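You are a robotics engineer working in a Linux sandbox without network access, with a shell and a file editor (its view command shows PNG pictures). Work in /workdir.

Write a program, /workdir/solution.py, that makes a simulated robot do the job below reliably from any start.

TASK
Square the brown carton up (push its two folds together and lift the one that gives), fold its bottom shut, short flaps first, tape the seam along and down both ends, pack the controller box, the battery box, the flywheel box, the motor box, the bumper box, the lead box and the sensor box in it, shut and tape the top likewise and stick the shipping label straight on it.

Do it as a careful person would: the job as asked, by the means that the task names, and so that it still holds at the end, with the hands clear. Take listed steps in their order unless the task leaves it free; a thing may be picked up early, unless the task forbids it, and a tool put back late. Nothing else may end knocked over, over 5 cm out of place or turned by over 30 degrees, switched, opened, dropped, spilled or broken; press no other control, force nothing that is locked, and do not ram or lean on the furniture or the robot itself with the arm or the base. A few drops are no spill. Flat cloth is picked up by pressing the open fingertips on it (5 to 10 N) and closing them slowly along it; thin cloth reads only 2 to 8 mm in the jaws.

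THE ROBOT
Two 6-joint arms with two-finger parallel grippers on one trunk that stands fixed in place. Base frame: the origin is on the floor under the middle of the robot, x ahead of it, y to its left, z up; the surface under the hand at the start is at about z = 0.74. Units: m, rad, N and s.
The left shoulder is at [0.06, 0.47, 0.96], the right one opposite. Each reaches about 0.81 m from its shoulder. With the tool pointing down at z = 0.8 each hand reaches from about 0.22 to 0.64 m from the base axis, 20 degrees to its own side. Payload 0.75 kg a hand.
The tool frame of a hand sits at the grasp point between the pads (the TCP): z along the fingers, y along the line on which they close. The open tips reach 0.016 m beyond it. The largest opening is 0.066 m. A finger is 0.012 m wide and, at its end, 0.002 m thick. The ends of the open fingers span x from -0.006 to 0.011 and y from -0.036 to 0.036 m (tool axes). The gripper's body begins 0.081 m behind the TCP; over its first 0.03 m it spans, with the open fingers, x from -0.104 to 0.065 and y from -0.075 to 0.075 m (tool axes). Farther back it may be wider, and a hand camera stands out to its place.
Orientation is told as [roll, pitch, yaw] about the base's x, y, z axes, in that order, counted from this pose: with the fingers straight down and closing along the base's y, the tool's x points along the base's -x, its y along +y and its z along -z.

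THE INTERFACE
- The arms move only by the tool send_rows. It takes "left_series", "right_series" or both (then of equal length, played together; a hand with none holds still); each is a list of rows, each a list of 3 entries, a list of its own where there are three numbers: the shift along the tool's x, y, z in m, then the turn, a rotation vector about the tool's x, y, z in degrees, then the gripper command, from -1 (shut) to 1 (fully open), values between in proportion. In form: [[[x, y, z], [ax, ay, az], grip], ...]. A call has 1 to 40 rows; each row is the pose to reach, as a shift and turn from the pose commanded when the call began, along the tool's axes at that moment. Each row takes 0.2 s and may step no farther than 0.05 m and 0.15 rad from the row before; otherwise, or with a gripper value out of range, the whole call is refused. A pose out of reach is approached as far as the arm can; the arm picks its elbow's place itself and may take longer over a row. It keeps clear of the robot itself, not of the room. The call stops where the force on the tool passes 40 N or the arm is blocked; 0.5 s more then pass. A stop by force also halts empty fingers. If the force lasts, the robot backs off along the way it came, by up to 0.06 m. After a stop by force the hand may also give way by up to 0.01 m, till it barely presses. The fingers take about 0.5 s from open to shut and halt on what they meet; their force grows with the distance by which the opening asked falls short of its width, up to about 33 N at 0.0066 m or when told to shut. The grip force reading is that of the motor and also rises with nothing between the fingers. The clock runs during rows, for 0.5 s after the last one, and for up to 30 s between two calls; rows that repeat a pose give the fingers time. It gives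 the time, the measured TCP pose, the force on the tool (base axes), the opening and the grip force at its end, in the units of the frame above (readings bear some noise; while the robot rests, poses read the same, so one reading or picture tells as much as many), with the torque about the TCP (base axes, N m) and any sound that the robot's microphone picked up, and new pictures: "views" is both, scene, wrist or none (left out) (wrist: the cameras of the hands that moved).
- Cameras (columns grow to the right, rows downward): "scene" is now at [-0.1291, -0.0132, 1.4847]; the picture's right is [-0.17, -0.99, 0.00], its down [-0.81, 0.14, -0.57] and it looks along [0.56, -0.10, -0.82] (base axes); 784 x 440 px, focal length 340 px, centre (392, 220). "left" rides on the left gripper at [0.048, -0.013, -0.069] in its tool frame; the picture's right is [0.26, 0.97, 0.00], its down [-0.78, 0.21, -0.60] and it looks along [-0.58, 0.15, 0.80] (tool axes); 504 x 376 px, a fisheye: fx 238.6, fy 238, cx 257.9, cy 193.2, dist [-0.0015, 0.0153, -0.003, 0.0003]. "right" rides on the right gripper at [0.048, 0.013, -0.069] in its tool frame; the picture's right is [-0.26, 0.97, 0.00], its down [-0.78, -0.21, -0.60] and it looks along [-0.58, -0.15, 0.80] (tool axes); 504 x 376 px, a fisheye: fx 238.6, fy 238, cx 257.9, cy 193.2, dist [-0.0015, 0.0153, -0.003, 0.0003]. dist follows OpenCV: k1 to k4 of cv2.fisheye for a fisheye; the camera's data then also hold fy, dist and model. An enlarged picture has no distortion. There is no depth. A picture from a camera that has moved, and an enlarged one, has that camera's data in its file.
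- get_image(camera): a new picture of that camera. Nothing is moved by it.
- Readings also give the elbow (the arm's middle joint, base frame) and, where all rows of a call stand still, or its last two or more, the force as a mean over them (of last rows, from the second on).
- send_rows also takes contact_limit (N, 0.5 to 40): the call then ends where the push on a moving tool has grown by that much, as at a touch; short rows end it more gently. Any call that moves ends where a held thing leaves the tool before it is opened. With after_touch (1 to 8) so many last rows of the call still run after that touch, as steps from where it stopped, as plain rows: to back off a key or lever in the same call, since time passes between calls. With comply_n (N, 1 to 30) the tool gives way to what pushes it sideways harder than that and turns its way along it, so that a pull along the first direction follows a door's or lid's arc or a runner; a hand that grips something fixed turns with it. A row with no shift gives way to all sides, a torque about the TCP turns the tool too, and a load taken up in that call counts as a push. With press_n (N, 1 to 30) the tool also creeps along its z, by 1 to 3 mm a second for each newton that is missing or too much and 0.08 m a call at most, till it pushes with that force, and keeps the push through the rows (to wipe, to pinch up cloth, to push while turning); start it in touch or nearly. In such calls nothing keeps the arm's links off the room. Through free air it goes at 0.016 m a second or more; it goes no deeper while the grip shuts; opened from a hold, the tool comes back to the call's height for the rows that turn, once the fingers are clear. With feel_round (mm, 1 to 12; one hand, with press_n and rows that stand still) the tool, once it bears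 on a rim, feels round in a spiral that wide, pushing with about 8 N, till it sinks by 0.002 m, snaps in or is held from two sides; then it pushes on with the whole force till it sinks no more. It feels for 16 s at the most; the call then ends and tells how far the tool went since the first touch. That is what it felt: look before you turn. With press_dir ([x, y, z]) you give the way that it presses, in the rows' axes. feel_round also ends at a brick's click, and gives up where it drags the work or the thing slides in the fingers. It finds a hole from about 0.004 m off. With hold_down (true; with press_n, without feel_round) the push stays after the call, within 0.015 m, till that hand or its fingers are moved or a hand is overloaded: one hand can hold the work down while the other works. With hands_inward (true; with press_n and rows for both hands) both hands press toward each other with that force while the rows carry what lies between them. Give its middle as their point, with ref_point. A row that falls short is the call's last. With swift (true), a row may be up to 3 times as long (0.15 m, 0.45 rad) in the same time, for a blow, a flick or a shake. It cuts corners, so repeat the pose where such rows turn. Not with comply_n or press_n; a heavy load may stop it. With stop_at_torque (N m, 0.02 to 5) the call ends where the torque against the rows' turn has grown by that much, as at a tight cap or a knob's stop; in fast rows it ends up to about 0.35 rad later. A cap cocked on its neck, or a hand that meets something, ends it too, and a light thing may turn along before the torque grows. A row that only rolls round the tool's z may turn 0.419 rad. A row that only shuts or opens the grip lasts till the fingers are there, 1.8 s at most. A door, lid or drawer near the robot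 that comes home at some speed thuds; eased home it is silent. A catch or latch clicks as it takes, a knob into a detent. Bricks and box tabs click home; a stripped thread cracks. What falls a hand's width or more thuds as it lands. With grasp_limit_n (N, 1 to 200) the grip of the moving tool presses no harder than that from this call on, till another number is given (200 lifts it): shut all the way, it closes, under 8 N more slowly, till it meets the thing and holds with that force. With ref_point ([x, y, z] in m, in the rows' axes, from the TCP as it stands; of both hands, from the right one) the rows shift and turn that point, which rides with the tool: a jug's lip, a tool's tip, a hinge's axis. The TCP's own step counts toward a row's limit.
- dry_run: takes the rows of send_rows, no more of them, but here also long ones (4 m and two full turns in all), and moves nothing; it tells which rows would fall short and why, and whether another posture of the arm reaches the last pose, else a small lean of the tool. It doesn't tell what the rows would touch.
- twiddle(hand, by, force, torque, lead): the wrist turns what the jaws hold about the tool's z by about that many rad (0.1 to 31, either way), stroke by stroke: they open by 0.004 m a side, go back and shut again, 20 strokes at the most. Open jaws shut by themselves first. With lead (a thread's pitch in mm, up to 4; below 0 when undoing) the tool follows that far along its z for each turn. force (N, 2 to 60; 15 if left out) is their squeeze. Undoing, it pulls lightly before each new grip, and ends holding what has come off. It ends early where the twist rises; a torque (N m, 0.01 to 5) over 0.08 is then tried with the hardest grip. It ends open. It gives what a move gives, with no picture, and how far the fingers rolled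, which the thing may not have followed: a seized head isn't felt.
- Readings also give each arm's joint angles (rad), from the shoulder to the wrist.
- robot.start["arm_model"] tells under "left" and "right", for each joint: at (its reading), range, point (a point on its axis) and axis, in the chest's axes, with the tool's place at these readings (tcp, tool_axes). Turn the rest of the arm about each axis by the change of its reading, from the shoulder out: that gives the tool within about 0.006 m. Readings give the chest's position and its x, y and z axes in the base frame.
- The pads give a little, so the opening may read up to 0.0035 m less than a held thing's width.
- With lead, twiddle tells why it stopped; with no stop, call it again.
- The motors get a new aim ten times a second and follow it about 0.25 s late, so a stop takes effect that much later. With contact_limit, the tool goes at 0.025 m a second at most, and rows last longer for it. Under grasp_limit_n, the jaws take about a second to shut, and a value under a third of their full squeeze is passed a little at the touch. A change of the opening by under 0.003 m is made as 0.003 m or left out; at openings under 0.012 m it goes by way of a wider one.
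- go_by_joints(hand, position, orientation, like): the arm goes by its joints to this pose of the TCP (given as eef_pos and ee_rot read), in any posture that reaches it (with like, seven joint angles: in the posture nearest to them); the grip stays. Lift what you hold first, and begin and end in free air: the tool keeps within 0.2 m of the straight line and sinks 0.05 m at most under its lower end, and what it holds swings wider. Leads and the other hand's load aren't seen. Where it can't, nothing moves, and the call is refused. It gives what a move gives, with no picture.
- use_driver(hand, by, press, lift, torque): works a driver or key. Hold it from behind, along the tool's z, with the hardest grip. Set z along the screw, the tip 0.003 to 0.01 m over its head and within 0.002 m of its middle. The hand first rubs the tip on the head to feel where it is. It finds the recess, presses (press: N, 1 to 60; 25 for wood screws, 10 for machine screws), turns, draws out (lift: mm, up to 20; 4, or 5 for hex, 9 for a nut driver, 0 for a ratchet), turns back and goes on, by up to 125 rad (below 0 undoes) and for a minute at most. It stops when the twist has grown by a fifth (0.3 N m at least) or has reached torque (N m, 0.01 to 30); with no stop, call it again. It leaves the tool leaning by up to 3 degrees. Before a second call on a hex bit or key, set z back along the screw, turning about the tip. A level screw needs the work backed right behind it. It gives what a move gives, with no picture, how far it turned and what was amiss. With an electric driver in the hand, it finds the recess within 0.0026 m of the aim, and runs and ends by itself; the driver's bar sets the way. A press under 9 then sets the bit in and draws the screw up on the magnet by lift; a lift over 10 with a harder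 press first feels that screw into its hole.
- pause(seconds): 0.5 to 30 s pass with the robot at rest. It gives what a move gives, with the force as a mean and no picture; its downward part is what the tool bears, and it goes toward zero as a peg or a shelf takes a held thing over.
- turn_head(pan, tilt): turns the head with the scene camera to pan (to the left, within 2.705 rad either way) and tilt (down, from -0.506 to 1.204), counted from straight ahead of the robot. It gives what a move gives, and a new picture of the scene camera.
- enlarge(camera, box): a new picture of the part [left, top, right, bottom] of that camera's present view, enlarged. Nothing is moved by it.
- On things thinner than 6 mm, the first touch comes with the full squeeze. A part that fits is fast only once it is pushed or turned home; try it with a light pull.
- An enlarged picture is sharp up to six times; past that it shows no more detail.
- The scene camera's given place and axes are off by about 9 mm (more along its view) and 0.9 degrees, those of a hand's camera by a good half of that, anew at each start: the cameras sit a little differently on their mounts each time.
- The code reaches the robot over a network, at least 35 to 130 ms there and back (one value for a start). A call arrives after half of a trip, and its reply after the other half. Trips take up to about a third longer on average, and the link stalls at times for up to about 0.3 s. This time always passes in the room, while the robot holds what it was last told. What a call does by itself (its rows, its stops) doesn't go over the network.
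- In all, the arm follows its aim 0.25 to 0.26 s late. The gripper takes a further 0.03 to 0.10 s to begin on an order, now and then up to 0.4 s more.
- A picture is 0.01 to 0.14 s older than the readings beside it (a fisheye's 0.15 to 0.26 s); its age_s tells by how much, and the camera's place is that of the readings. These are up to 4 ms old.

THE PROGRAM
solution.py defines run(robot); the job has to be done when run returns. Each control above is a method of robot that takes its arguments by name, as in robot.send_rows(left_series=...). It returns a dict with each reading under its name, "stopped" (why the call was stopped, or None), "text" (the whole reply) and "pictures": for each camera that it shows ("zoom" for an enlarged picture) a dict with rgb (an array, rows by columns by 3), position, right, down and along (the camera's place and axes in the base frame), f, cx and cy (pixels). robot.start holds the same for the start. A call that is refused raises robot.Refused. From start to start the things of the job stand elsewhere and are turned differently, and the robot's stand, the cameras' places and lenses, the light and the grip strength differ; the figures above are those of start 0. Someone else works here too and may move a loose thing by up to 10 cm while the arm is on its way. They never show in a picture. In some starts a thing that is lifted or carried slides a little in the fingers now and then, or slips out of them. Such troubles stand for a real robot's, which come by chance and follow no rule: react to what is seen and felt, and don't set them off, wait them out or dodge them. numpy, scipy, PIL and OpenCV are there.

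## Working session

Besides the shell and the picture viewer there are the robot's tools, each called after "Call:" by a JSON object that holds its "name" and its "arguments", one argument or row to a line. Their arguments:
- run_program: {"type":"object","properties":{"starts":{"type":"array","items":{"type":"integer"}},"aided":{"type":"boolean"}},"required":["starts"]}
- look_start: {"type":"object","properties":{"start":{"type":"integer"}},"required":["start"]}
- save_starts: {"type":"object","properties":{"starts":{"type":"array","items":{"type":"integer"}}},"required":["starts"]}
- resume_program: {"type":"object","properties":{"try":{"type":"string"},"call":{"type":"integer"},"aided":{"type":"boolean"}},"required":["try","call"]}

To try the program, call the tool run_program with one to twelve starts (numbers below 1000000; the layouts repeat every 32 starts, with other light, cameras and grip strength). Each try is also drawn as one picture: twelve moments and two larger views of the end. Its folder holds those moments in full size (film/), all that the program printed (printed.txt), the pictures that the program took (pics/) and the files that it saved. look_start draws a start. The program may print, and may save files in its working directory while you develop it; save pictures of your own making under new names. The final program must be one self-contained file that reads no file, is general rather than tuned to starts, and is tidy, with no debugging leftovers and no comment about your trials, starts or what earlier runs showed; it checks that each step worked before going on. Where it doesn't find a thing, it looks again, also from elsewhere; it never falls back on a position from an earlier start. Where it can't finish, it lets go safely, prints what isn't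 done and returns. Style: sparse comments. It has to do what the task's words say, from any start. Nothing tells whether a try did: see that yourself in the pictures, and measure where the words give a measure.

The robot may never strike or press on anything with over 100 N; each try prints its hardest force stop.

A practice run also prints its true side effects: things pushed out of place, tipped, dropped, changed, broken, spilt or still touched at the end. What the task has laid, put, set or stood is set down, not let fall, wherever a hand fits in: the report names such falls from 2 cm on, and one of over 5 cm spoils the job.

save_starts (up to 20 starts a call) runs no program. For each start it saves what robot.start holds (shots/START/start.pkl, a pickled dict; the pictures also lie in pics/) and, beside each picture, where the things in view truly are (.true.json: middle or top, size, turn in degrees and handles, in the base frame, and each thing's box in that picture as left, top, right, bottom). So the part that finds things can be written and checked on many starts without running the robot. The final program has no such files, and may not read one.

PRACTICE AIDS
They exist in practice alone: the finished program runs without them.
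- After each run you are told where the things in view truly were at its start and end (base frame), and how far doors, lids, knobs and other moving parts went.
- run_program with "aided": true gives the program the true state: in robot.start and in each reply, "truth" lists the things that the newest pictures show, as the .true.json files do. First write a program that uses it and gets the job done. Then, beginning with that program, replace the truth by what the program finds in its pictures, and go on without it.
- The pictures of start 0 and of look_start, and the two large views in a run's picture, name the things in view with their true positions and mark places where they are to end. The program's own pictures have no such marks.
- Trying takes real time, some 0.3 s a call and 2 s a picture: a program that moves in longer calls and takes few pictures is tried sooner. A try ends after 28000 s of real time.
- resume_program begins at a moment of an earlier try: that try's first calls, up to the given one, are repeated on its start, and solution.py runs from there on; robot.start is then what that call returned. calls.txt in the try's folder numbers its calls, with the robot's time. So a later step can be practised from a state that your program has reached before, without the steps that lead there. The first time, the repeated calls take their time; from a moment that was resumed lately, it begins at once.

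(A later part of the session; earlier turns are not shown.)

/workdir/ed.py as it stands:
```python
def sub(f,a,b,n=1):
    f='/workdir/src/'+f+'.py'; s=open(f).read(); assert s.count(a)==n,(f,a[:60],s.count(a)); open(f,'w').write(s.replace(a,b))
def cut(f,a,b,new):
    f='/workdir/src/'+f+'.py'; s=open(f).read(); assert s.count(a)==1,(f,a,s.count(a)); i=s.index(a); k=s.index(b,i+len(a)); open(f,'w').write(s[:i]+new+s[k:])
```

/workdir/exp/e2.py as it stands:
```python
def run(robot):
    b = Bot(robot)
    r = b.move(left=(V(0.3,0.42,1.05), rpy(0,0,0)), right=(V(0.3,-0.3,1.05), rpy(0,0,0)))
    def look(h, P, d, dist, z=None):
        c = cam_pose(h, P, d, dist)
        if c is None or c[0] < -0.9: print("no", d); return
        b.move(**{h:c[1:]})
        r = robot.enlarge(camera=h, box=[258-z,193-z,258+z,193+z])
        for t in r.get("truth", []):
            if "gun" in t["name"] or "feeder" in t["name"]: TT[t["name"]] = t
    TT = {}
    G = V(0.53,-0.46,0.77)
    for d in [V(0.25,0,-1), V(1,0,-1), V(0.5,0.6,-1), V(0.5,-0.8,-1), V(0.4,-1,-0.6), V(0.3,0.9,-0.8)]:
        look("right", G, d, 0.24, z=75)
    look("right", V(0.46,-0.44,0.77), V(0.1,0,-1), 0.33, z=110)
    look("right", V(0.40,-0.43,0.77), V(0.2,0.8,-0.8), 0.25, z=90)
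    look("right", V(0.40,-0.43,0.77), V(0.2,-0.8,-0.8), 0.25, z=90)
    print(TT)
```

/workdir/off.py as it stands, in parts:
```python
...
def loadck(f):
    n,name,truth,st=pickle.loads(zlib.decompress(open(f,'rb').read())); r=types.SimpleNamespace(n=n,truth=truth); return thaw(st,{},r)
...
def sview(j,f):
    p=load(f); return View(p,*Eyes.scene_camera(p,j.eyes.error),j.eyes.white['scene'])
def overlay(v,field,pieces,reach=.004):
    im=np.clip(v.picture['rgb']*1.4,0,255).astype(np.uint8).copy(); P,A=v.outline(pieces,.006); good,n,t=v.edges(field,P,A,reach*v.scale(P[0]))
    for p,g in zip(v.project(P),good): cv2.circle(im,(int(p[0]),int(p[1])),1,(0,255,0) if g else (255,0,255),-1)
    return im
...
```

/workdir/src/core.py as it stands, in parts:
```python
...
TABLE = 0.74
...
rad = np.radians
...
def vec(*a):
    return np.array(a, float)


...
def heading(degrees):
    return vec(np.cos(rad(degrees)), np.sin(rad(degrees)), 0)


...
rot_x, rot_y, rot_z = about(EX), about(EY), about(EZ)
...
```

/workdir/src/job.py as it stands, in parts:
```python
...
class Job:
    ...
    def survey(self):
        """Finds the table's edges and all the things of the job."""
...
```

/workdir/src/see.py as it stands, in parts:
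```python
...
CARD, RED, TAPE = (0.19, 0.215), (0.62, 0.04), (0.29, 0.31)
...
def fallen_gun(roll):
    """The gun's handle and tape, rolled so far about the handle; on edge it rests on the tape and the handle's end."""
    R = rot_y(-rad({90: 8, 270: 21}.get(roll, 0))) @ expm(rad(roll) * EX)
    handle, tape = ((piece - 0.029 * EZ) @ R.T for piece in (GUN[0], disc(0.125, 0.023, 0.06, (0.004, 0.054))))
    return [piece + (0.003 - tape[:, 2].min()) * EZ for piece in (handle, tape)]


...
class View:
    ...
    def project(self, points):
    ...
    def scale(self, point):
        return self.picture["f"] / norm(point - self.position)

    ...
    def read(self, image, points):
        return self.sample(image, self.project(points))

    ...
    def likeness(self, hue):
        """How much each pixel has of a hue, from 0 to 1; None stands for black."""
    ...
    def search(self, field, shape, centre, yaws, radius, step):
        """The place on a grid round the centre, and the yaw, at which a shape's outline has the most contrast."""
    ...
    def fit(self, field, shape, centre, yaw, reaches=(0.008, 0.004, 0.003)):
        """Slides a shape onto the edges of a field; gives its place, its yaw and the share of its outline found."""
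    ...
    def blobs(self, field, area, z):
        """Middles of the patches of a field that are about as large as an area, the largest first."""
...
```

```bash
cd /workdir && cat /tmp/e.py && cat /tmp/c.py && wc -l src/*.py
```

```text
from ed import *
sub('see','CARD, RED = (0.19, 0.215), (0.62, 0.04)','CARD, RED, TAPE = (0.19, 0.215), (0.62, 0.04), (0.29, 0.31)')
sub('see','''def tube(shear, far):''','''def fallen_gun(roll):
    """The gun's handle and tape, rolled so far about the handle; on edge it rests on the tape and the handle's end."""
    R = rot_y(-rad({90: 8, 270: 21}.get(roll, 0))) @ expm(rad(roll) * EX)
    handle, tape = ((piece - 0.029 * EZ) @ R.T for piece in (GUN[0], disc(0.125, 0.023, 0.06, (0.004, 0.054))))
    return [piece + (0.003 - tape[:, 2].min()) * EZ for piece in (handle, tape)]


def tube(shear, far):''')
sub('see','''        return max(fits, key=lambda f: f[2], default=(None, 0.0, 0.0))
''','''        return max(fits, key=lambda f: f[2], default=(None, 0.0, 0.0))

    def find_fallen_gun(self):
        """The gun on any of its sides: (centre, yaw, share, roll)."""
        red, fits = self.likeness(RED), []
        field = np.maximum(np.clip(1.25 * red, 0, 1), self.likeness(TAPE))
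        for spot, roll in itertools.product(self.blobs(red, 0.005, TABLE + 0.03)[:4], (0, 90, 180, 270)):
            shape = fallen_gun(roll)
            centre, yaw = self.search(field, shape, vec(*spot[:2], TABLE), range(0, 360, 10), 0.04, 0.01)
            fits.append((*self.fit(field, shape, *self.search(field, shape, centre, yaw + np.arange(-9, 10, 3), 0.015, 0.005)), roll))
        log("   fallen", [(f[3], round(f[2], 2)) for f in fits if f[2] > 0.3])  #D
        return max(fits, key=lambda f: f[2], default=(None, 0.0, 0.0, 0))
''')
sub('paths','''def rolling(carton''','''def by_the_tail(centre, yaw, roll, lean, twist, angle=0):
    """The hand at the end of the gun's handle, which is raised by that angle about the nose."""
    R, c, s = leant(-heading(yaw), lean, twist), np.cos(rad(angle)), np.sin(rad(angle))
    return Pose(centre + (0.245 - 0.28 * c) * heading(yaw) + (0.28 * s + (0.022 if roll % 180 else 0.029) * c) * EZ - R @ PAD, R, 0.056)


def dangling(centre, yaw, roll, lean, twist, ahead):
    """Down to the gun's tail, and up till the gun hangs from it."""
    grasp = by_the_tail(centre, yaw, roll, lean, twist)
    return [grasp.moved(0.13 * EZ), grasp.moved(0.04 * EZ), grasp, grasp.moved(0.38 * EZ + ahead * heading(yaw))]


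def laying_gun(centre, yaw, roll, lean, twist):
    """The hanging gun's nose goes down first; if it then stands on edge, it is tipped toward its proper side."""
    path = [by_the_tail(centre, yaw, roll, lean, twist, angle) for angle in range(90, -1, -10)]
    side = {90: 1, 270: -1}.get(roll, 0)
    tipped = Pose(path[-1].p + 0.033 * side * heading(yaw + 90) + 0.02 * abs(side) * EZ, expm(-rad(50) * side * heading(yaw)) @ path[-1].R, 0.056)
    return [path[0].moved(0.09 * EZ), *path, tipped, tipped.moved(0.04 * EZ - 0.07 * tipped.R[:, 2])]


def rolling(carton''')
cut('job','    def note_gun(self, view):','    def note_label','''    def note_gun(self, view, fallen=False):
        centre, yaw, share, roll = view.find_fallen_gun() if fallen else (*view.find_gun(), 0)
        if share > 0.4:
            self.gun, self.gun_roll = (centre, wrap(yaw, 360)), roll
            beside, size = (0, (0.175, 0.06, 0.125)) if roll % 180 else (0.013 * np.cos(rad(roll)), (0.175, 0.115, 0.06))
            self.things["handle"] = on_table(centre, yaw, (0.13, 0.024, 0.046))
            self.things["roll"] = on_table(centre + rot_z(rad(yaw)) @ vec(0.155, beside, 0), yaw, size)
        return share > 0.4

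''')
sub('job','self.gun = self.gun_home = self.gun_width = None','self.gun = self.gun_home = self.gun_width = self.gun_roll = None')
sub('job','self.droop, self.held, self.label_roll = 0.0, None, None','self.droop, self.held, self.label_roll, self.holding = 0.0, None, None, False')
sub('dev','dict(label_roll=None,','dict(holding=False, gun_roll=0, label_roll=None,')
sub('job','''        self.rig.rest(*HANDS)
        for y in (0.3, -0.05, -0.4):''','''        self.unhand()
        self.rig.rest(*HANDS)
        for y in (0.3, -0.05, -0.4):''')
sub('job2','''        rig.rest(*HANDS)
        return False
''','''        rig.rest(*HANDS)
        return False

    def unhand(self):
        """Takes the left hand off the shut flaps."""
        if self.holding:
            self.holding = False
            self.rig.withdraw("left")
            self.rig.rest("left")
''')
sub('job2','''                self.hand_is_empty("right")
            else:
''','''                self.recover_gun()
            else:
''')
cut('job2','    def hand_is_empty(self, h):','    def put_gun','''    def recover_gun(self):
        """Finds the gun where it has fallen, and gets it on its proper side and within reach."""
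        rig = self.rig
        rig.arm["right"].carry()
        rig.grip(2, right=OPEN)
        for _ in range(5):
            rig.rest("right")
            if not self.note_gun(self.eyes.scene(cuboid((0.22, 0.8), (-0.72, -0.05), (TABLE,))), True):
                self.search_table(lambda view: self.note_gun(view, True), "tape gun")
            log("fallen gun", self.gun[0][:2].round(3), round(self.gun[1]), self.gun_roll, rig.robot.truth and [(np.round(t["centre"], 3), t["yaw"]) for t in rig.robot.truth if "gun" in t["name"]])  #D
            if self.gun_roll == 0 and abs(self.gun[1]) < 50 and self.gun_ways():
                return
            self.right_gun()
        raise Failed("the tape gun cannot be brought back")

    def right_gun(self):
        """Lifts the gun by its tail, so that it swings down in the loose jaws, and lays it at home the proper way round."""
        rig, roll, arm = self.rig, self.gun_roll, self.rig.arm["right"]
        lays = {twist: rig.ranked("right", lambda *how: laying_gun(*self.gun_home, roll, *how), [(k, twist + 180 * (roll == 180)) for k in (20, 32, 8)],
                                  lambda lean, _: -0.002 * lean, ("handle", "roll", "table", "leaflet")) for twist in (0, 180)}
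        how, q = rig.choose("right", lambda *how: dangling(*self.gun, roll, *how),
                            itertools.product(range(-40, 51, 10), [twist for twist in lays if lays[twist]], (0, 0.12, 0.24)),
                            lambda lean, twist, ahead: 0.003 * abs(lean - 15), ("handle", "table", "leaflet"))
        (_, above, grasp, lifted), (laid, start) = dangling(*self.gun, roll, *how), lays[how[1]][0]
        *way, down, away = laying_gun(*self.gun_home, roll, *laid)
        log("right_gun", how, laid)  #D
        rig.enter({"right": q}, grasp.gap)
        rig.move(right=above)
        rig.settle("right")
        if rig.move(right=grasp, shift=0.008):
            rig.move(right=[grasp.moved(gap=SHUT)] * 8, grasp_limit_n=11)
        rep(rig, "tail", "right")  #D
        try:
            if 0.017 < rig.width("right") < 0.036:
                arm.carry([(0, 0, z, 0.05) for z in np.arange(0.04, 0.26, 0.04)], 3.5)
                rig.move(right=lifted.moved(gap=SHUT), shift=0.01)
                snap(self, lifted.p - 0.2 * EZ, 0.3, None)  #D
                rig.travel("right", start, pace=0.4)
                rig.pause(2)
                snap(self, way[0].p - 0.2 * EZ, 0.3, None)  #D
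                rig.move(right=[pose.moved(gap=SHUT) for pose in (*way, down)], shift=0.008, turn=0.05)
                snap(self, down.p, 0.3, None)  #D
                above = away
        finally:
            arm.carry()
            rig.move(right=[rig.aim("right").moved(gap=OPEN)] * 4, grasp_limit_n=200)
        rig.move(right=above.moved(gap=OPEN), shift=0.008)

''')
sub('job2','''                self.hand_is_empty("right")
                self.take_gun()
''','''                self.recover_gun()
                self.take_gun()
''')
cut('job2','        rig, holding = self.rig, False','    def tape_bottom','''        rig = self.rig
        if self.gun_home:
            self.put_gun()
        for force, depth in ((6, 0.044), (8, 0.044), (6, 0.03), (9, 0.03), (7, 0.03), (7, 0.03)):
            if not self.holding:
                self.hold_taped() if self.see_seam().sum() > 2 else shut()
                self.holding = True
            if self.can_tape(self.carton.centre, self.carton.axis):
                self.take_gun()
                try:
                    untouched = self.holding and rig.bear("left", straddling(self.carton), 23) and not self.roll_strip(force)
                except Failed:
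                    log("  roll_tape", traceback.format_exc()[-60:])  #D
                    untouched = False
                    rig.move(right=rig.aim("right").moved(0.03 * EZ + 0.02 * unit(rig.aim("right").p - self.carton.at())), shift=0.01)
                self.put_gun()
                if untouched and self.see_carton():
                    continue
            self.unhand()
            if self.taped(depth):
                return
        raise Failed("the tape does not cover the seam and the end")

''')
sub('job2','''        rig.travel("right", q, pace=0.7)
        for self.droop, most''','''        rig.travel("right", q, pace=0.7)
        if not self.holds_gun():
            return False
        for self.droop, most''')
sub('job2','''        for h in HANDS:
            rig.arm[h].lose(rig.joints(h))
''','''        self.holding = False
        for h in HANDS:
            rig.arm[h].lose(rig.joints(h))
''')
exec(open('/workdir/off.py').read())
log=print
j=loadck('runs/109_start8/turn_round2.ck'); g=j.rig; home=j.gun; v=sview(j,'runs/109_start8/pics/1115_zoom.png'); t0=time.time(); print(j.note_gun(v,True),j.gun,j.gun_roll,time.time()-t0)
for roll in (0,90,180,270): print(roll,[[round(g.rate('right',laying_gun(*home,roll,l,t),("handle", "roll", "table", "leaflet"))[0],1) for l in (8,20,32)] for t in (0,180)])
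print([o for o,q in g.ranked("right", lambda *how: dangling(*j.gun, j.gun_roll, *how),itertools.product(range(-40, 51, 10),(0,180),(0,.12,.24)),None,("handle", "table", "leaflet"))])
   126 src/base0.py
   534 src/core.py
   133 src/dev.py
   390 src/job.py
   841 src/job2.py
   232 src/paths.py
   460 src/see.py
  2716 total
```

```bash
cd /workdir && cat mk.sh && cat ed.py && cat l.sh && cat src/dev.py
```

```text
#!/bin/bash
# mk.sh "step1 step2 ..." [resume.ck] [extra.py]
cd /workdir; cat src/core.py src/see.py src/paths.py src/job.py src/job2.py src/dev.py $3 > solution.py
python3 - "$1" "$2" <<'PY'
import sys,pickle,zlib
f=open('solution.py','a'); f.write('\ndef run(robot): dev_run(robot, %r)\n'%sys.argv[1].split())
if sys.argv[2]:
    b=open(sys.argv[2],'rb').read(); f.write('STATE = %r\n'%b); print('resume',sys.argv[2].split('/')[1],'at call',pickle.loads(zlib.decompress(b))[0])
PY
python3 -m pyflakes solution.py 2>/dev/null | grep -i undefined; python3 -c "compile(open('solution.py').read(),'s','exec')"
def sub(f,a,b,n=1):
    f='/workdir/src/'+f+'.py'; s=open(f).read(); assert s.count(a)==n,(f,a[:60],s.count(a)); open(f,'w').write(s.replace(a,b))
def cut(f,a,b,new):
    f='/workdir/src/'+f+'.py'; s=open(f).read(); assert s.count(a)==1,(f,a,s.count(a)); i=s.index(a); k=s.index(b,i+len(a)); open(f,'w').write(s[:i]+new+s[k:])
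#!/bin/bash
# l.sh RUNGLOB [lines] : logs (X exclude, G include, W width)
cd /workdir; for R in $(ls -d runs/${1}*); do echo "== $R"; cut -c1-${W:-170} $R/log.txt | grep -Ev "${X:-^$}" | grep -E "${G:-.}" | tail -${2:-40}; done

# ---- dev helpers
import json, pickle, traceback, re
np.set_printoptions(precision=3, suppress=True, linewidth=170)
def log(*a):
    with open("log.txt", "a") as f: print(*a, file=f)
STATE = None
class Counter:
    def __init__(self, robot, n=0): self.r, self.n, self.start, self.Refused, self.truth = robot, n, robot.start, robot.Refused, {}; self.note(robot.start)
    def note(self, r):
        for t in r.get("truth", []): self.truth[t["name"]] = t
    def __getattr__(self, name):
        if name.startswith("__"): raise AttributeError(name)
        f = getattr(self.r, name)
        def call(**k):
            self.n += 1
            try: r = f(**k)
            except self.Refused as e:
                self.n -= 1; log(f"   #{self.n} {name} REFUSED {str(e)[:200]}"); raise
            self.note(r)
            if r.get("stopped"): log(f"   #{self.n} {name} STOP {r['stopped'][:120]}")
            for line in r.get("text", "").split("\n"):
                if line.strip() and "allow a turn" not in line and "stops so far" not in line and "rip" not in line.replace("grip", "") and "snap" not in line and not line.startswith(("t:", "left_", "right_", "chest", "head", "truth")) and "png" not in line and name not in ("enlarge", "get_image") and not (r.get("stopped") and r["stopped"][:20] in line): log(f"   #{self.n} {name}: {line[:200]}")
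            return r
        return call
def rep(g, tag, *hands):
    for h in hands or HANDS:
        a, b = g.pose(h), g.aim(h)
        log(f"{tag} #{g.robot.n} t={g.last['t']:.0f} {h[0]} tip{a.tip} e{((a.tip-b.tip)*1000).round(0)} r{np.degrees(logm(a.R@b.R.T)).round(0)} F{g.force(h).round(0)} w{g.width(h)*1000:.1f}")
def tr(g, key="carton"):
    out = []
    for t in g.robot.truth.values():
        if key in t["name"]:
            n = t["name"].replace("brown carton ", "").replace(" flap", "").replace("bottom", "b").replace("top", "t")
            if "now" in t: out.append(f"{n}={t['now']:.0f}")
            elif "inside" not in n: out.append(f"{n}:{t.get('top', t.get('centre'))} y{t.get('yaw')} t{t.get('tilt')}")
    log("   T", "; ".join(sorted(out)))
def cmp_box(g, name, box, share, tag):
    t = g.robot.truth.get(name + " box")
    if box is None or t is None: log("   see", name, "none" if box is None else box.centre, round(share, 2), tag)
    elif tag is not False or share < 0.7: log("   see", name, {True: "near", False: "far"}.get(tag, tag), ((box.centre - t["centre"]) * 1000).round(), f"yaw {wrap(box.yaw - t['yaw'], 90):.0f} share {share:.2f}")
def cmp_grasp(g, h, name, box, how):
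    t = g.robot.truth.get(name + " box"); a = g.pose(h)
    if t: log("   grasp", name, h, how, "finger-truth y", round((a.p - t["centre"]) @ a.R[:, 1] * 1000), "box", ((box.centre - t["centre"]) * 1000).round(), "lag", (g.lag(h) * 1000).round(), "w", round((g.width(h) - across(box, how[0])) * 1000, 1))
def cmp_held(j):
    h, name, home, how = j.held; t = j.rig.robot.truth.get(name + " box"); p = j.rig.pose(h); g = box_grasp(home, 0, *how)
    if t: log("   held shift", (((np.array(t["centre"]) - p.p) @ p.R - (home.centre - g.p) @ g.R) * 1000).round(), "tilt", t.get("tilt"))
def cmp_all(j):
    T = j.rig.robot.truth
    if not T: return
    out = [f"{k[:3]}{((j.things[k].centre - T[k + ' box']['centre'])[:2] * 1000).round()}{wrap(j.things[k].yaw - T[k + ' box']['yaw'], 90):.0f}" for k in BOXES if k + " box" in T]
    t = T.get("red tape gun")
    if t and j.gun: out.append(f"gun{((j.gun[0] - t['handles'][0])[:2] * 1000).round()}{j.gun[1] - t['yaw']:.0f}")
    t = T.get("shipping label")
    if t: out.append(f"label{((j.label[0] - t['centre'])[:2] * 1000).round()}{j.label[1] - t['yaw']:.0f}" if j.label else "NO LABEL")
    log("survey", " ".join(out), np.round(j.edges, 2))
def truth_of(g, name, key="now"):
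    t = g.robot.truth.get("brown carton " + name)
    return None if t is None else t.get(key)
def cmp_tube(g, centre, yaw, shear, share):
    t = g.robot.truth.get("brown carton inside"); e = ""
    if t:
        u = heading(t["yaw"]); e = ((centre - vec(*t["top"][:2], TABLE) - 0.045 * np.cross(EZ, u)) * 1000).round()[:2], round(yaw - t["yaw"]), truth_of(g, "right wall"), truth_of(g, "left wall")
    log("   tube", centre[:2], round(yaw), "shear", shear, f"share {share:.2f} err", *e)
def cmp_carton(g, centre, axis, angles, share):
    T = g.robot.truth; t = T.get("brown carton inside"); e = ""
    if t: e = ((centre - vec(*t["top"][:2], TABLE)) * 1000).round()[:2], round(wrap(axis - t["yaw"], 180)), "tilt", t.get("tilt"), " ".join(f"{k.split()[2][0]}{k.split()[3][0]}{v['now']:.0f}" for k, v in sorted(T.items()) if "now" in v and abs(v["now"]) > 1.5)
    log("   carton", centre[:2], round(axis), angles, f"share {share:.2f} err", *e)
def cmp_gun(g, centre, yaw, share):
    t = g.robot.truth.get("red tape gun")
    log("   gun", f"share {share:.2f}", t and (((centre - t["handles"][0]) * 1000).round()[:2], round(yaw - t["yaw"])))
def cmp_label(j, centre, yaw, share):
    t = j.rig.robot.truth.get("shipping label"); c = j.carton; e = ""
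    loc = lambda p: ((p - c.at(0, LABEL_OFF)) @ np.array([c.out(LEFT), c.out(NEAR)]).T * 1000).round()
    k = j.rig.robot.truth.get("brown carton inside")
    if t and k: e = "true", loc(np.array(t["centre"]) - k["top"] + c.centre), round(wrap(t["yaw"] + 90 - k["yaw"], 180), 1), "tilt", t.get("tilt"), t["foot_top_z"]
    log("   label", loc(centre), f"{yaw - c.axis:.1f} share {share:.2f}", *e)
def rep_roller(j, twist=0, force=0):
    g, c = j.rig, j.carton; A = g.arm["right"]; axes = np.array([c.out(LEFT), c.out(NEAR), EZ])
    at = lambda P: (axes @ (P.p + P.R @ A.point - c.at()) * 1000).round()
    k = g.robot.truth.get("red tape gun"); tru = ""
    if k:
        ins = g.robot.truth["brown carton inside"]; tc = Carton(np.array(ins["top"][:2]), c.axis + wrap(ins["yaw"] - c.axis, 180), c.rim); A2 = np.array([tc.out(LEFT), tc.out(NEAR), EZ])
        t = A2[0]; o, m = np.array(k["handles"][0]), np.array(k["centre"]); d = m - o
        psi = np.arctan2(-d[2], -d @ t) + np.arctan2(0.0175, 0.0935); ug = -(t * np.cos(psi) + EZ * np.sin(psi))
        tru = f"true{(A2 @ (m + 0.1385 * ug - 0.0485 * np.cross(A2[1], ug) + A2[1] * (d @ A2[1]) * 1.48 - tc.at()) * 1000).round()} psi{np.degrees(psi):.0f} yw{np.degrees(d @ A2[1] / 0.095):.0f}"
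    log(f"  #{g.robot.n} f{force:.0f} tw{twist:.0f} read{at(g.pose('right'))} {tru} F{(axes @ g.force('right')).round()} w{g.width('right') * 1000:.1f}".replace(".]", "]").replace(". ", " "), *[w for w in g.heard if w in ("rip", "snap", "snip", "cut", "thud")])
def freeze(o, memo):
    if isinstance(o, Counter): return ("__robot__",)
    if type(o).__name__ in globals() and type(o).__module__ == __name__:
        if id(o) in memo: return ("__ref__", id(o))
        memo[id(o)] = 1
        return ("__obj__", type(o).__name__, id(o), freeze(o.__dict__, memo))
    if isinstance(o, dict):
        if id(o) in memo: return ("__ref__", id(o))
        memo[id(o)] = o
        return ("__dict__", id(o), {k: (v * 0 if k == "rgb" else {} if k == "pictures" else freeze(v, memo)) for k, v in o.items()})
    if isinstance(o, (list, tuple)): return ("__seq__", type(o), [freeze(v, memo) for v in o])
    return o
def thaw(o, memo, robot):
    if not isinstance(o, tuple): return o
    if o[0] == "__robot__": return robot
    if o[0] == "__ref__": return memo[o[1]]
    if o[0] == "__seq__": return o[1](thaw(v, memo, robot) for v in o[2])
    if o[0] == "__dict__":
        d = memo[o[1]] = {}; d.update({k: thaw(v, memo, robot) for k, v in o[2].items()}); return d
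    x = memo[o[2]] = object.__new__(globals()[o[1]]); x.__dict__ = thaw(o[3], memo, robot); return x
def ck(j, name):
    import zlib
    r = j.rig.robot; open(f"{name}.ck", "wb").write(zlib.compress(pickle.dumps((r.n, name, r.truth, freeze(j, {}))))); log(f"CK {name} #{r.n} t={j.rig.last['t']:.0f}")
def snap(j, P=(0.4, -0.05, 0.85), r=0.2, key="carton"):
    j.eyes.scene(Block(P, 0, (r, 2 * r, r)).corners())
    if key: tr(j.rig, key)
def dev_run(robot, steps):
    import zlib
    robot = Counter(robot)
    if STATE:
        robot.n, name, robot.truth, st = pickle.loads(zlib.decompress(STATE)); robot.note(robot.start); j = thaw(st, {}, robot)
        if name in steps: steps = steps[steps.index(name) + 1:]
    else: j = Job(robot)
    for k, v in dict(label_roll=None, held=None, levels=[FLOOR] * 3, unpacked=list(BOXES)).items(): j.__dict__.setdefault(k, v)
    if j.eyes: j.eyes.__dict__.setdefault("brink", None)
    for s in steps:
        for attempt in range(2):
            try:
                n = s.rstrip("0123456789"); (getattr(j, n) if hasattr(j, n) else lambda: globals()[n](j))(); ck(j, s); break
            except Exception as e:
                log(f"FAIL #{robot.n}", ">".join(f"{f.name}:{f.lineno}" for f in traceback.extract_tb(e.__traceback__)[1:]), repr(e))
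                if not isinstance(e, (Failed, robot.Refused)): return
                j.stand_clear()
        else: return
    log("DONE")
STOP = None
```

```bash
cd /workdir && python3 - <<'E'
s=open('/tmp/e.py').read()
i=s.index("sub('see','''        return max(fits")
s="from ed import *\n"+s[i:]
s=s.replace("""sub('see','''        return max(fits, key=lambda f: f[2], default=(None, 0.0, 0.0))
''','''        return max""","""sub('see','''self.blobs(field, 0.005, TABLE + 0.03)[:5]]
        return max(fits, key=lambda f: f[2], default=(None, 0.0, 0.0))
''','''self.blobs(field, 0.005, TABLE + 0.03)[:5]]
        return max""")
s=s.replace("""rig.robot.truth and [(np.round(t["centre"], 3), t["yaw"]) for t in rig.robot.truth if "gun" in t["name"]])""","""[(t["centre"], t["yaw"], t.get("tilt")) for k, t in rig.robot.truth.items() if "gun" in k])""")
open('/tmp/e2.py','w').write(s)
E
cp -r src /tmp/src_bak1 && PYTHONPATH=/workdir python3 /tmp/e2.py && python3 /tmp/c.py
```

```text
   fallen [(90, np.float64(0.47)), (270, np.float64(0.39)), (0, np.float64(0.48))]
True (array([ 0.666, -0.481,  0.74 ]), np.float64(-38.07017788892847)) 0 0.8664557933807373
0 [[0.0, 0.0, np.float64(1.6)], [0.0, 0.0, np.float64(1.5)]]
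90 [[0.0, 0.0, 0.0], [0.0, 0.0, 0.0]]
180 [[0.0, 0.0, np.float64(1.6)], [0.0, 0.0, np.float64(1.5)]]
270 [[0.0, 0.0, np.float64(1.6)], [0.0, 0.0, np.float64(1.5)]]
[(50, 180, 0), (50, 0, 0), (40, 0, 0), (40, 180, 0)]
```

```bash
cd /workdir && cat src/job2.py | sed -n '/def gun_ways/,/def tape_bottom/p'
```

```text
    def gun_ways(self):
        return self.rig.ranked("right", lambda raised: gun_path(*self.gun, raised), [(0,), (10,), (20,), (30,)],
                               lambda raised: 0.002 * raised, ("handle", "roll", "table", "left"))

    def take_gun(self):
        rig = self.rig
        for _ in range(6):
            self.see_gun()
            ways = self.gun_ways()
            if not ways:
                break
            (raised,), q = ways[0]
            rig.enter({"right": q}, 0.056)
            centre, yaw = self.gun
            if not self.see_gun():
                continue
            start, above, _, grasp, lifted = gun_path(centre, yaw, raised)
            rig.move(right=above)
            rig.settle("right")
            if rig.move(right=grasp, shift=0.008):
                rig.grip(3, right=SHUT)
            rep(rig, "gun", "right")  #D
            if self.holds_gun():
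                self.gun_home, self.gun_width = self.gun_home or (centre, yaw), rig.width("right")
                rig.arm["right"].carry(*GUN_LOAD)
                rig.move(right=lifted.moved(gap=SHUT), shift=0.012)
                if self.holds_gun():
                    del self.things["handle"], self.things["roll"]
                    return
                self.recover_gun()
            else:
                rig.move(right=[grasp, start])
        raise Failed("the tape gun cannot be taken up")

    def recover_gun(self):
        """Finds the gun where it has fallen, and gets it on its proper side and within reach."""
        rig = self.rig
        rig.arm["right"].carry()
        rig.grip(2, right=OPEN)
        for _ in range(5):
            rig.rest("right")
            if not self.note_gun(self.eyes.scene(cuboid((0.22, 0.8), (-0.72, -0.05), (TABLE,))), True):
                self.search_table(lambda view: self.note_gun(view, True), "tape gun")
            log("fallen gun", self.gun[0][:2].round(3), round(self.gun[1]), self.gun_roll, [(t["centre"], t["yaw"], t.get("tilt")) for k, t in rig.robot.truth.items() if "gun" in k])  #D
            if self.gun_roll == 0 and abs(self.gun[1]) < 50 and self.gun_ways():
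                return
            self.right_gun()
        raise Failed("the tape gun cannot be brought back")

    def right_gun(self):
        """Lifts the gun by its tail, so that it swings down in the loose jaws, and lays it at home the proper way round."""
        rig, roll, arm = self.rig, self.gun_roll, self.rig.arm["right"]
        lays = {twist: rig.ranked("right", lambda *how: laying_gun(*self.gun_home, roll, *how), [(k, twist + 180 * (roll == 180)) for k in (20, 32, 8)],
                                  lambda lean, _: -0.002 * lean, ("handle", "roll", "table", "leaflet")) for twist in (0, 180)}
        how, q = rig.choose("right", lambda *how: dangling(*self.gun, roll, *how),
                            itertools.product(range(-40, 51, 10), [twist for twist in lays if lays[twist]], (0, 0.12, 0.24)),
                            lambda lean, twist, ahead: 0.003 * abs(lean - 15), ("handle", "table", "leaflet"))
        (_, above, grasp, lifted), (laid, start) = dangling(*self.gun, roll, *how), lays[how[1]][0]
        *way, down, away = laying_gun(*self.gun_home, roll, *laid)
        log("right_gun", how, laid)  #D
        rig.enter({"right": q}, grasp.gap)
        rig.move(right=above)
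        rig.settle("right")
        if rig.move(right=grasp, shift=0.008):
            rig.move(right=[grasp.moved(gap=SHUT)] * 8, grasp_limit_n=11)
        rep(rig, "tail", "right")  #D
        try:
            if 0.017 < rig.width("right") < 0.036:
                arm.carry([(0, 0, z, 0.05) for z in np.arange(0.04, 0.26, 0.04)], 3.5)
                rig.move(right=lifted.moved(gap=SHUT), shift=0.01)
                snap(self, lifted.p - 0.2 * EZ, 0.3, None)  #D
                rig.travel("right", start, pace=0.4)
                rig.pause(2)
                snap(self, way[0].p - 0.2 * EZ, 0.3, None)  #D
                rig.move(right=[pose.moved(gap=SHUT) for pose in (*way, down)], shift=0.008, turn=0.05)
                snap(self, down.p, 0.3, None)  #D
                above = away
        finally:
            arm.carry()
            rig.move(right=[rig.aim("right").moved(gap=OPEN)] * 4, grasp_limit_n=200)
        rig.move(right=above.moved(gap=OPEN), shift=0.008)

    def put_gun(self):
        """Lays the gun back where it was taken from; if it has slipped out, takes it up again first."""
        rig = self.rig
        for _ in range(4):
            if not self.holds_gun():
                self.recover_gun()
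                self.take_gun()
            (raised,), q = rig.choose("right", lambda raised: gun_path(*self.gun_home, raised)[::-1], [(0,), (10,), (20,), (30,)],
                                      lambda raised: 0.002 * raised, ("table", "left", "feeder", "leaflet"))
            start, above, near, grasp, _ = gun_path(*self.gun_home, raised)
            rig.travel("right", q, pace=0.7)
            rig.move(right=near.moved(gap=SHUT), shift=0.012)
            rig.settle("right")
            if self.holds_gun():
                rig.move(right=grasp.moved(0.001 * EZ, SHUT), shift=0.004)
                rig.arm["right"].carry()
                rig.grip(2, right=SHUT)
                rig.grip(3, right=grasp.gap)
                rig.move(right=[above, start], shift=0.012)
                self.gun, self.gun_home = self.gun_home, None
                self.see_gun()
                rig.rest("right")
                return
        raise Failed("the tape gun cannot be laid back")

    def roll(self, along, up, tilt, inward=0.0, down=0.0):
        """Moves the roller; True if tape is heard to come off. The gun's twist in the jaws shows in their opening."""
        rig = self.rig
        self.gun_width = min(self.gun_width, rig.width("right"))
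        twist = 0 if down else np.sign(along) * min(4000 * (rig.width("right") - self.gun_width), 15)
        pose = rolling(self.carton, along, up, tilt, inward, down, twist)
        moved = rig.move(right=pose.moved((self.droop - 0.001 * abs(twist) * (inward > 0)) * self.carton.out(NEAR), push=pose.push), shift=0.005, turn=0.03)
        rep_roller(self, twist, inward)  #D
        if not (moved and self.holds_gun()):
            raise Failed("the tape gun has caught or slipped")
        return "rip" in rig.heard

    def roll_strip(self, force):
        """Leans on the right end till the tape takes, and lays it up that wall and along the seam; False if none comes off."""
        rig = self.rig
        rated = [(*self.rate_stroke(self.carton, slant), slant) for slant in (16, 22, 28, 36, 44)]
        score, q, slant = max(rated, key=lambda r: r[0] - 0.008 * r[2])
        if not score:
            return False
        log("slant", slant)  #D
        before, wall, edge, seam, away = tape_stroke(self.carton, slant)
        rig.travel("right", q, pace=0.7)
        if not self.holds_gun():
            return False
        for self.droop, most in ((0.004, 5), (0.016, 5), (-0.008, 5), (0.004, 8), (0.016, 8), (0.028, 8)):
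            self.roll(*before[-1])
            rig.settle("right", within=0.003, tries=2)
            push = next((push for push in np.arange(0, most, 1.5) if self.roll(*wall[0], push)), None)
            if push is not None:
                for more, place in zip((2.5, 3, 3.5, 3.5, 3.5), wall[1:]):
                    self.roll(*place, push + more)
                for place in edge:
                    self.roll(*place)
                rig.settle("right", within=0.003, tries=2)
                for place in seam:
                    self.roll(*place, down=force)
                for place in away:
                    self.roll(*place)
                return True
        for place in before[::-1]:
            self.roll(*place)
        return False

    def see_seam(self):
        """Which twelfths of the seam have tape on them, from its right end on; tape shows that the flaps are shut."""
        if self.see_flaps() < 50:
            return np.zeros(12, bool)
        carton = self.carton
        view = self.eyes.scene(Block(carton.at(), 0, (0.4, 0.4, 0.16)).corners())
        seam = view.stripe(np.array([carton.at(along) for along in np.linspace(-0.108, 0.108, 12)]), carton.out(LEFT), carton.out(NEAR))
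        log("seam", seam.round(2))  #D
        if (seam > 0.15).sum() > 2:
            self.place(Carton(carton.centre, carton.axis, carton.rim, CLOSED))
        return seam > 0.15

    def taped(self, depth):
        """Whether tape is to be seen down the right end and along the seam to its middle."""
        if not self.see_seam()[:6].all():
            return False
        carton = self.carton
        points = np.array([carton.at(-0.124, 0, -down) for down in (0.008, 0.026, depth)])
        end = self.eyes.peer("right", points[1], carton.out(LEFT) - 0.8 * EZ).stripe(points, EZ, carton.out(NEAR))
        self.rig.rest("right")
        log("taped", end.round(2))  #D
        return end.min() > 0.085

    def hold_taped(self):
        """Puts the left hand back on flaps that tape keeps shut."""
        rig = self.rig
        for _ in range(4):
            self.bring_to_tape()
            path = [straddling(self.carton, 0.06), straddling(self.carton, 0.01)]
            rig.enter({"left": rig.choose("left", lambda: path, [()], ignore=("carton",))[1]}, OPEN)
            if self.see_carton():
                rig.move(left=path[1], shift=0.01)
                return
            rig.rest("left")
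        raise Failed("the carton does not stay in its place")

    def tape_half(self, shut):
        """Shuts the flaps, holds them, and tapes the right end and half the seam; once more if the strip is faulty."""
        rig = self.rig
        if self.gun_home:
            self.put_gun()
        for force, depth in ((6, 0.044), (8, 0.044), (6, 0.03), (9, 0.03), (7, 0.03), (7, 0.03)):
            if not self.holding:
                self.hold_taped() if self.see_seam().sum() > 2 else shut()
                self.holding = True
            if self.can_tape(self.carton.centre, self.carton.axis):
                self.take_gun()
                try:
                    untouched = self.holding and rig.bear("left", straddling(self.carton), 23) and not self.roll_strip(force)
                except Failed:
                    log("  roll_tape", traceback.format_exc()[-60:])  #D
                    untouched = False
                    rig.move(right=rig.aim("right").moved(0.03 * EZ + 0.02 * unit(rig.aim("right").p - self.carton.at())), shift=0.01)
                self.put_gun()
                if untouched and self.see_carton():
                    continue
            self.unhand()
            if self.taped(depth):
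                return
        raise Failed("the tape does not cover the seam and the end")

    def tape_bottom(self):
```

```bash
cd /workdir && cat off.py | head -60; cat > /tmp/c2.py <<'E'
exec(open('/workdir/off.py').read())
log=print
j=loadck('runs/109_start8/turn_round2.ck'); v=sview(j,'runs/109_start8/pics/1115_zoom.png')
from PIL import Image
im=Image.open('runs/109_start8/pics/1115_zoom.png'); print(im.size)
red=v.likeness(RED); t=v.likeness(TAPE)
a=np.array(im.convert('RGB'))
b=np.dstack([np.clip(red,0,1)*255,np.clip(t,0,1)*255,0*t]).astype(np.uint8)
Image.fromarray(np.hstack([a,b])).save('/tmp/a.png')
E
python3 /tmp/c2.py
```

```text
exec(open('/workdir/plan1.py').read().split("if __name__")[0])
import zlib
log=lambda *a: None
def loadck(f):
    n,name,truth,st=pickle.loads(zlib.decompress(open(f,'rb').read())); r=types.SimpleNamespace(n=n,truth=truth); return thaw(st,{},r)
def why(g,h,path,ignore=()):
    path=densify(path); arm=g.arm[h]; out=[]
    gap=max(arm.gap if a.gap is None else a.gap for a in path)
    for q in arm.postures(path[:1])[:,0]:
        Q=arm.track(path,q); m=np.nan_to_num(np.minimum(Q-LIMITS[:,0],LIMITS[:,1]-Q),nan=-9); i,k=np.unravel_index(m.argmin(),m.shape)
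        c=g.clearance(h,np.nan_to_num(Q),(*ignore,OTHER[h]),gap)
        out.append(f"m{m.min():.2f}(j{k}@{i}/{len(Q)}) el{np.nanmin(Q[:,2]):.2f} w{np.nanmin(np.abs(Q[:,4])):.2f}@{np.nanargmin(np.abs(Q[:,4])) if np.isfinite(Q[:,4]).any() else -1} c{c.min()*1000:.0f}@{c.argmin()}")
    return " | ".join(out)
def sview(j,f):
    p=load(f); return View(p,*Eyes.scene_camera(p,j.eyes.error),j.eyes.white['scene'])
def overlay(v,field,pieces,reach=.004):
    im=np.clip(v.picture['rgb']*1.4,0,255).astype(np.uint8).copy(); P,A=v.outline(pieces,.006); good,n,t=v.edges(field,P,A,reach*v.scale(P[0]))
    for p,g in zip(v.project(P),good): cv2.circle(im,(int(p[0]),int(p[1])),1,(0,255,0) if g else (255,0,255),-1)
    return im
def grey(f): return np.dstack([np.where(np.isnan(f),0,f*255),np.nan_to_num(f)*255,np.where(np.isnan(f),160,f*255)]).astype(np.uint8)
(784, 440)
```

View /tmp/a.png

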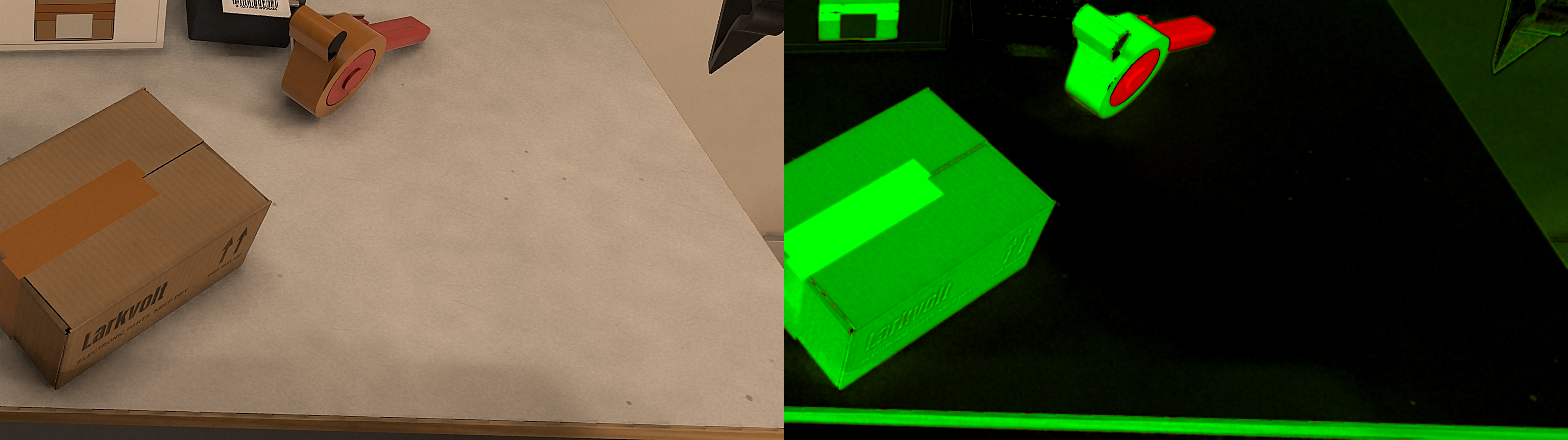

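```bash
cd /workdir && grep -n "^GUN\|^def disc" -A4 src/see.py | head -30; sed -n '/def find_gun/,/return max/p' src/see.py; cat > /tmp/c2.py <<'E'
exec(open('/workdir/off.py').read())
log=print
j=loadck('runs/109_start8/turn_round2.ck'); v=sview(j,'runs/109_start8/pics/1115_zoom.png')
from PIL import Image
red=v.likeness(RED); field = np.maximum(np.clip(1.25 * red, 0, 1), v.likeness(TAPE))
ims=[]
for roll in (0,90,180,270):
  fits=[]
  for spot in v.blobs(red, 0.005, TABLE + 0.03)[:4]:
    shape=fallen_gun(roll)
    c,y=v.search(field, shape, vec(*spot[:2], TABLE), range(0, 360, 10), 0.04, 0.01)
    fits.append(v.fit(field, shape, *v.search(field, shape, c, y + np.arange(-9, 10, 3), 0.015, 0.005)))
  c,y,s=max(fits,key=lambda f:f[2]); print(roll,c,y,s)
  ims.append(overlay(v,field,[p@rot_z(rad(y)).T+c for p in shape])[0:150,250:460])
Image.fromarray(np.hstack(ims)).resize((210*4*2,300)).save('/tmp/a.png')
E
python3 /tmp/c2.py; grep -i "gun" runs/109_start8/printed.txt | tail -3
```

```text
27:def disc(x, y, radius, z):
28-    return np.array([(x + radius * np.cos(a), y + radius * np.sin(a), k) for a in np.arange(24) * np.pi / 12 for k in z])
29-
30-
31-def placed(shape, centre, yaw):
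--
40:GUN = [cuboid((-0.063, 0.065), (-0.011, 0.011), (0.014, 0.044)), disc(0.125, 0.023, 0.037, (0.055,))]
41-FEEDER = [cuboid((-0.06, 0.06), (-0.034, 0.075), (0, 0.072))]
42-LABEL = [cuboid((-0.038, 0.038), (-0.057, 0.057), (0.075,))]
43-ON_FLAPS, UPRIGHT = 0.187, 0.105  # height of the upper hinges over the table
44-LEFT, NEAR, RIGHT, FAR = SIDES = (0, 90, 180, 270)  # the carton's walls, as turns from its axis
    def find_gun(self):
        field = self.likeness(RED)
        fits = [self.fit(field, GUN, *self.search(field, GUN, vec(*spot[:2], TABLE), range(-60, 61, 5), 0.03, 0.006))
                for spot in self.blobs(field, 0.005, TABLE + 0.03)[:5]]
        return max(fits, key=lambda f: f[2], default=(None, 0.0, 0.0))
0 [ 0.666 -0.481  0.74 ] 321.92982211107153 0.48122937357320744
90 [ 0.71  -0.521  0.74 ] 129.58803387538208 0.46626952444517666
180 [ 0.721 -0.541  0.74 ] 121.6202347413573 0.21137513470830632
270 [ 0.707 -0.525  0.74 ] 127.1695020275568 0.3857327943307746
```

View /tmp/a.png

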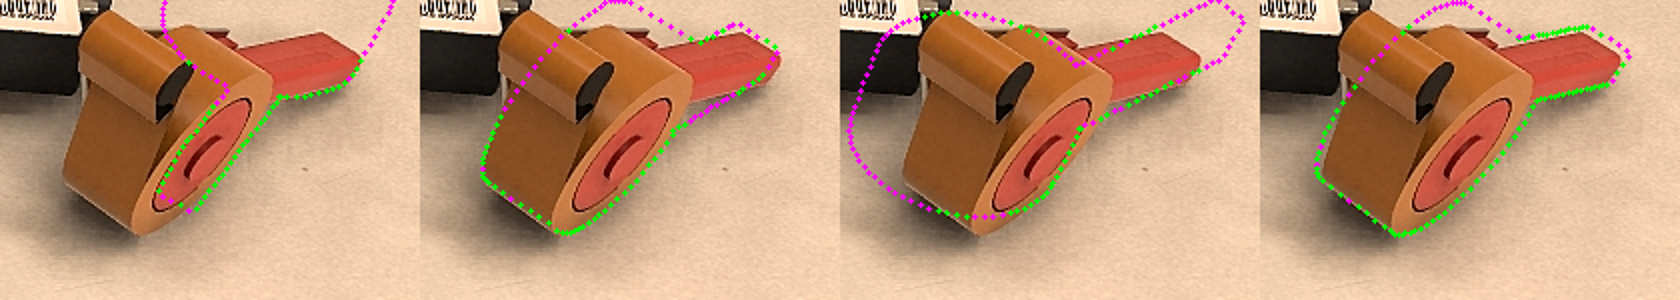

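```bash
cd /workdir && cat > /tmp/c3.py <<'E'
exec(open('/workdir/off.py').read())
log=print
import glob,json
from PIL import Image
j=loadck('runs/109_start8/survey.ck'); print(j.gun)
best=None
for f in sorted(glob.glob('runs/109_start8/pics/*_zoom.png'))[:60]:
    v=sview(j,f); p=v.project(np.array([j.gun[0]+0.1*heading(j.gun[1])]))[0]
    s=v.scale(j.gun[0])
    if 100<p[0]<684 and 80<p[1]<360 and (best is None or s>best[0]) : best=(s,f)
print(best)
v=sview(j,best[1])
# top-down rectification at z=0.054 and 0.004
ims=[]
for z in (0.054,0.004):
    xs,ys=np.meshgrid(np.arange(-.08,.28,.0005),np.arange(.1,-.08,-.0005))
    P=j.gun[0]+np.stack([xs,ys,0*xs+z],-1).reshape(-1,3)@rot_z(rad(j.gun[1])).T
    uv=v.project(P).reshape(*xs.shape,2).astype(np.float32)
    im=cv2.remap(v.picture['rgb'],uv[...,0],uv[...,1],cv2.INTER_LINEAR)
    im[::40]//=2; im[:,::40]//=2
    ims.append(im)
Image.fromarray(np.hstack(ims)).save('/tmp/a.png')
E
python3 /tmp/c3.py
```

```text
(array([ 0.423, -0.558,  0.74 ]), np.float64(-0.6574419540553063))
(np.float64(883.7298977468454), 'runs/109_start8/pics/088_zoom.png')
```

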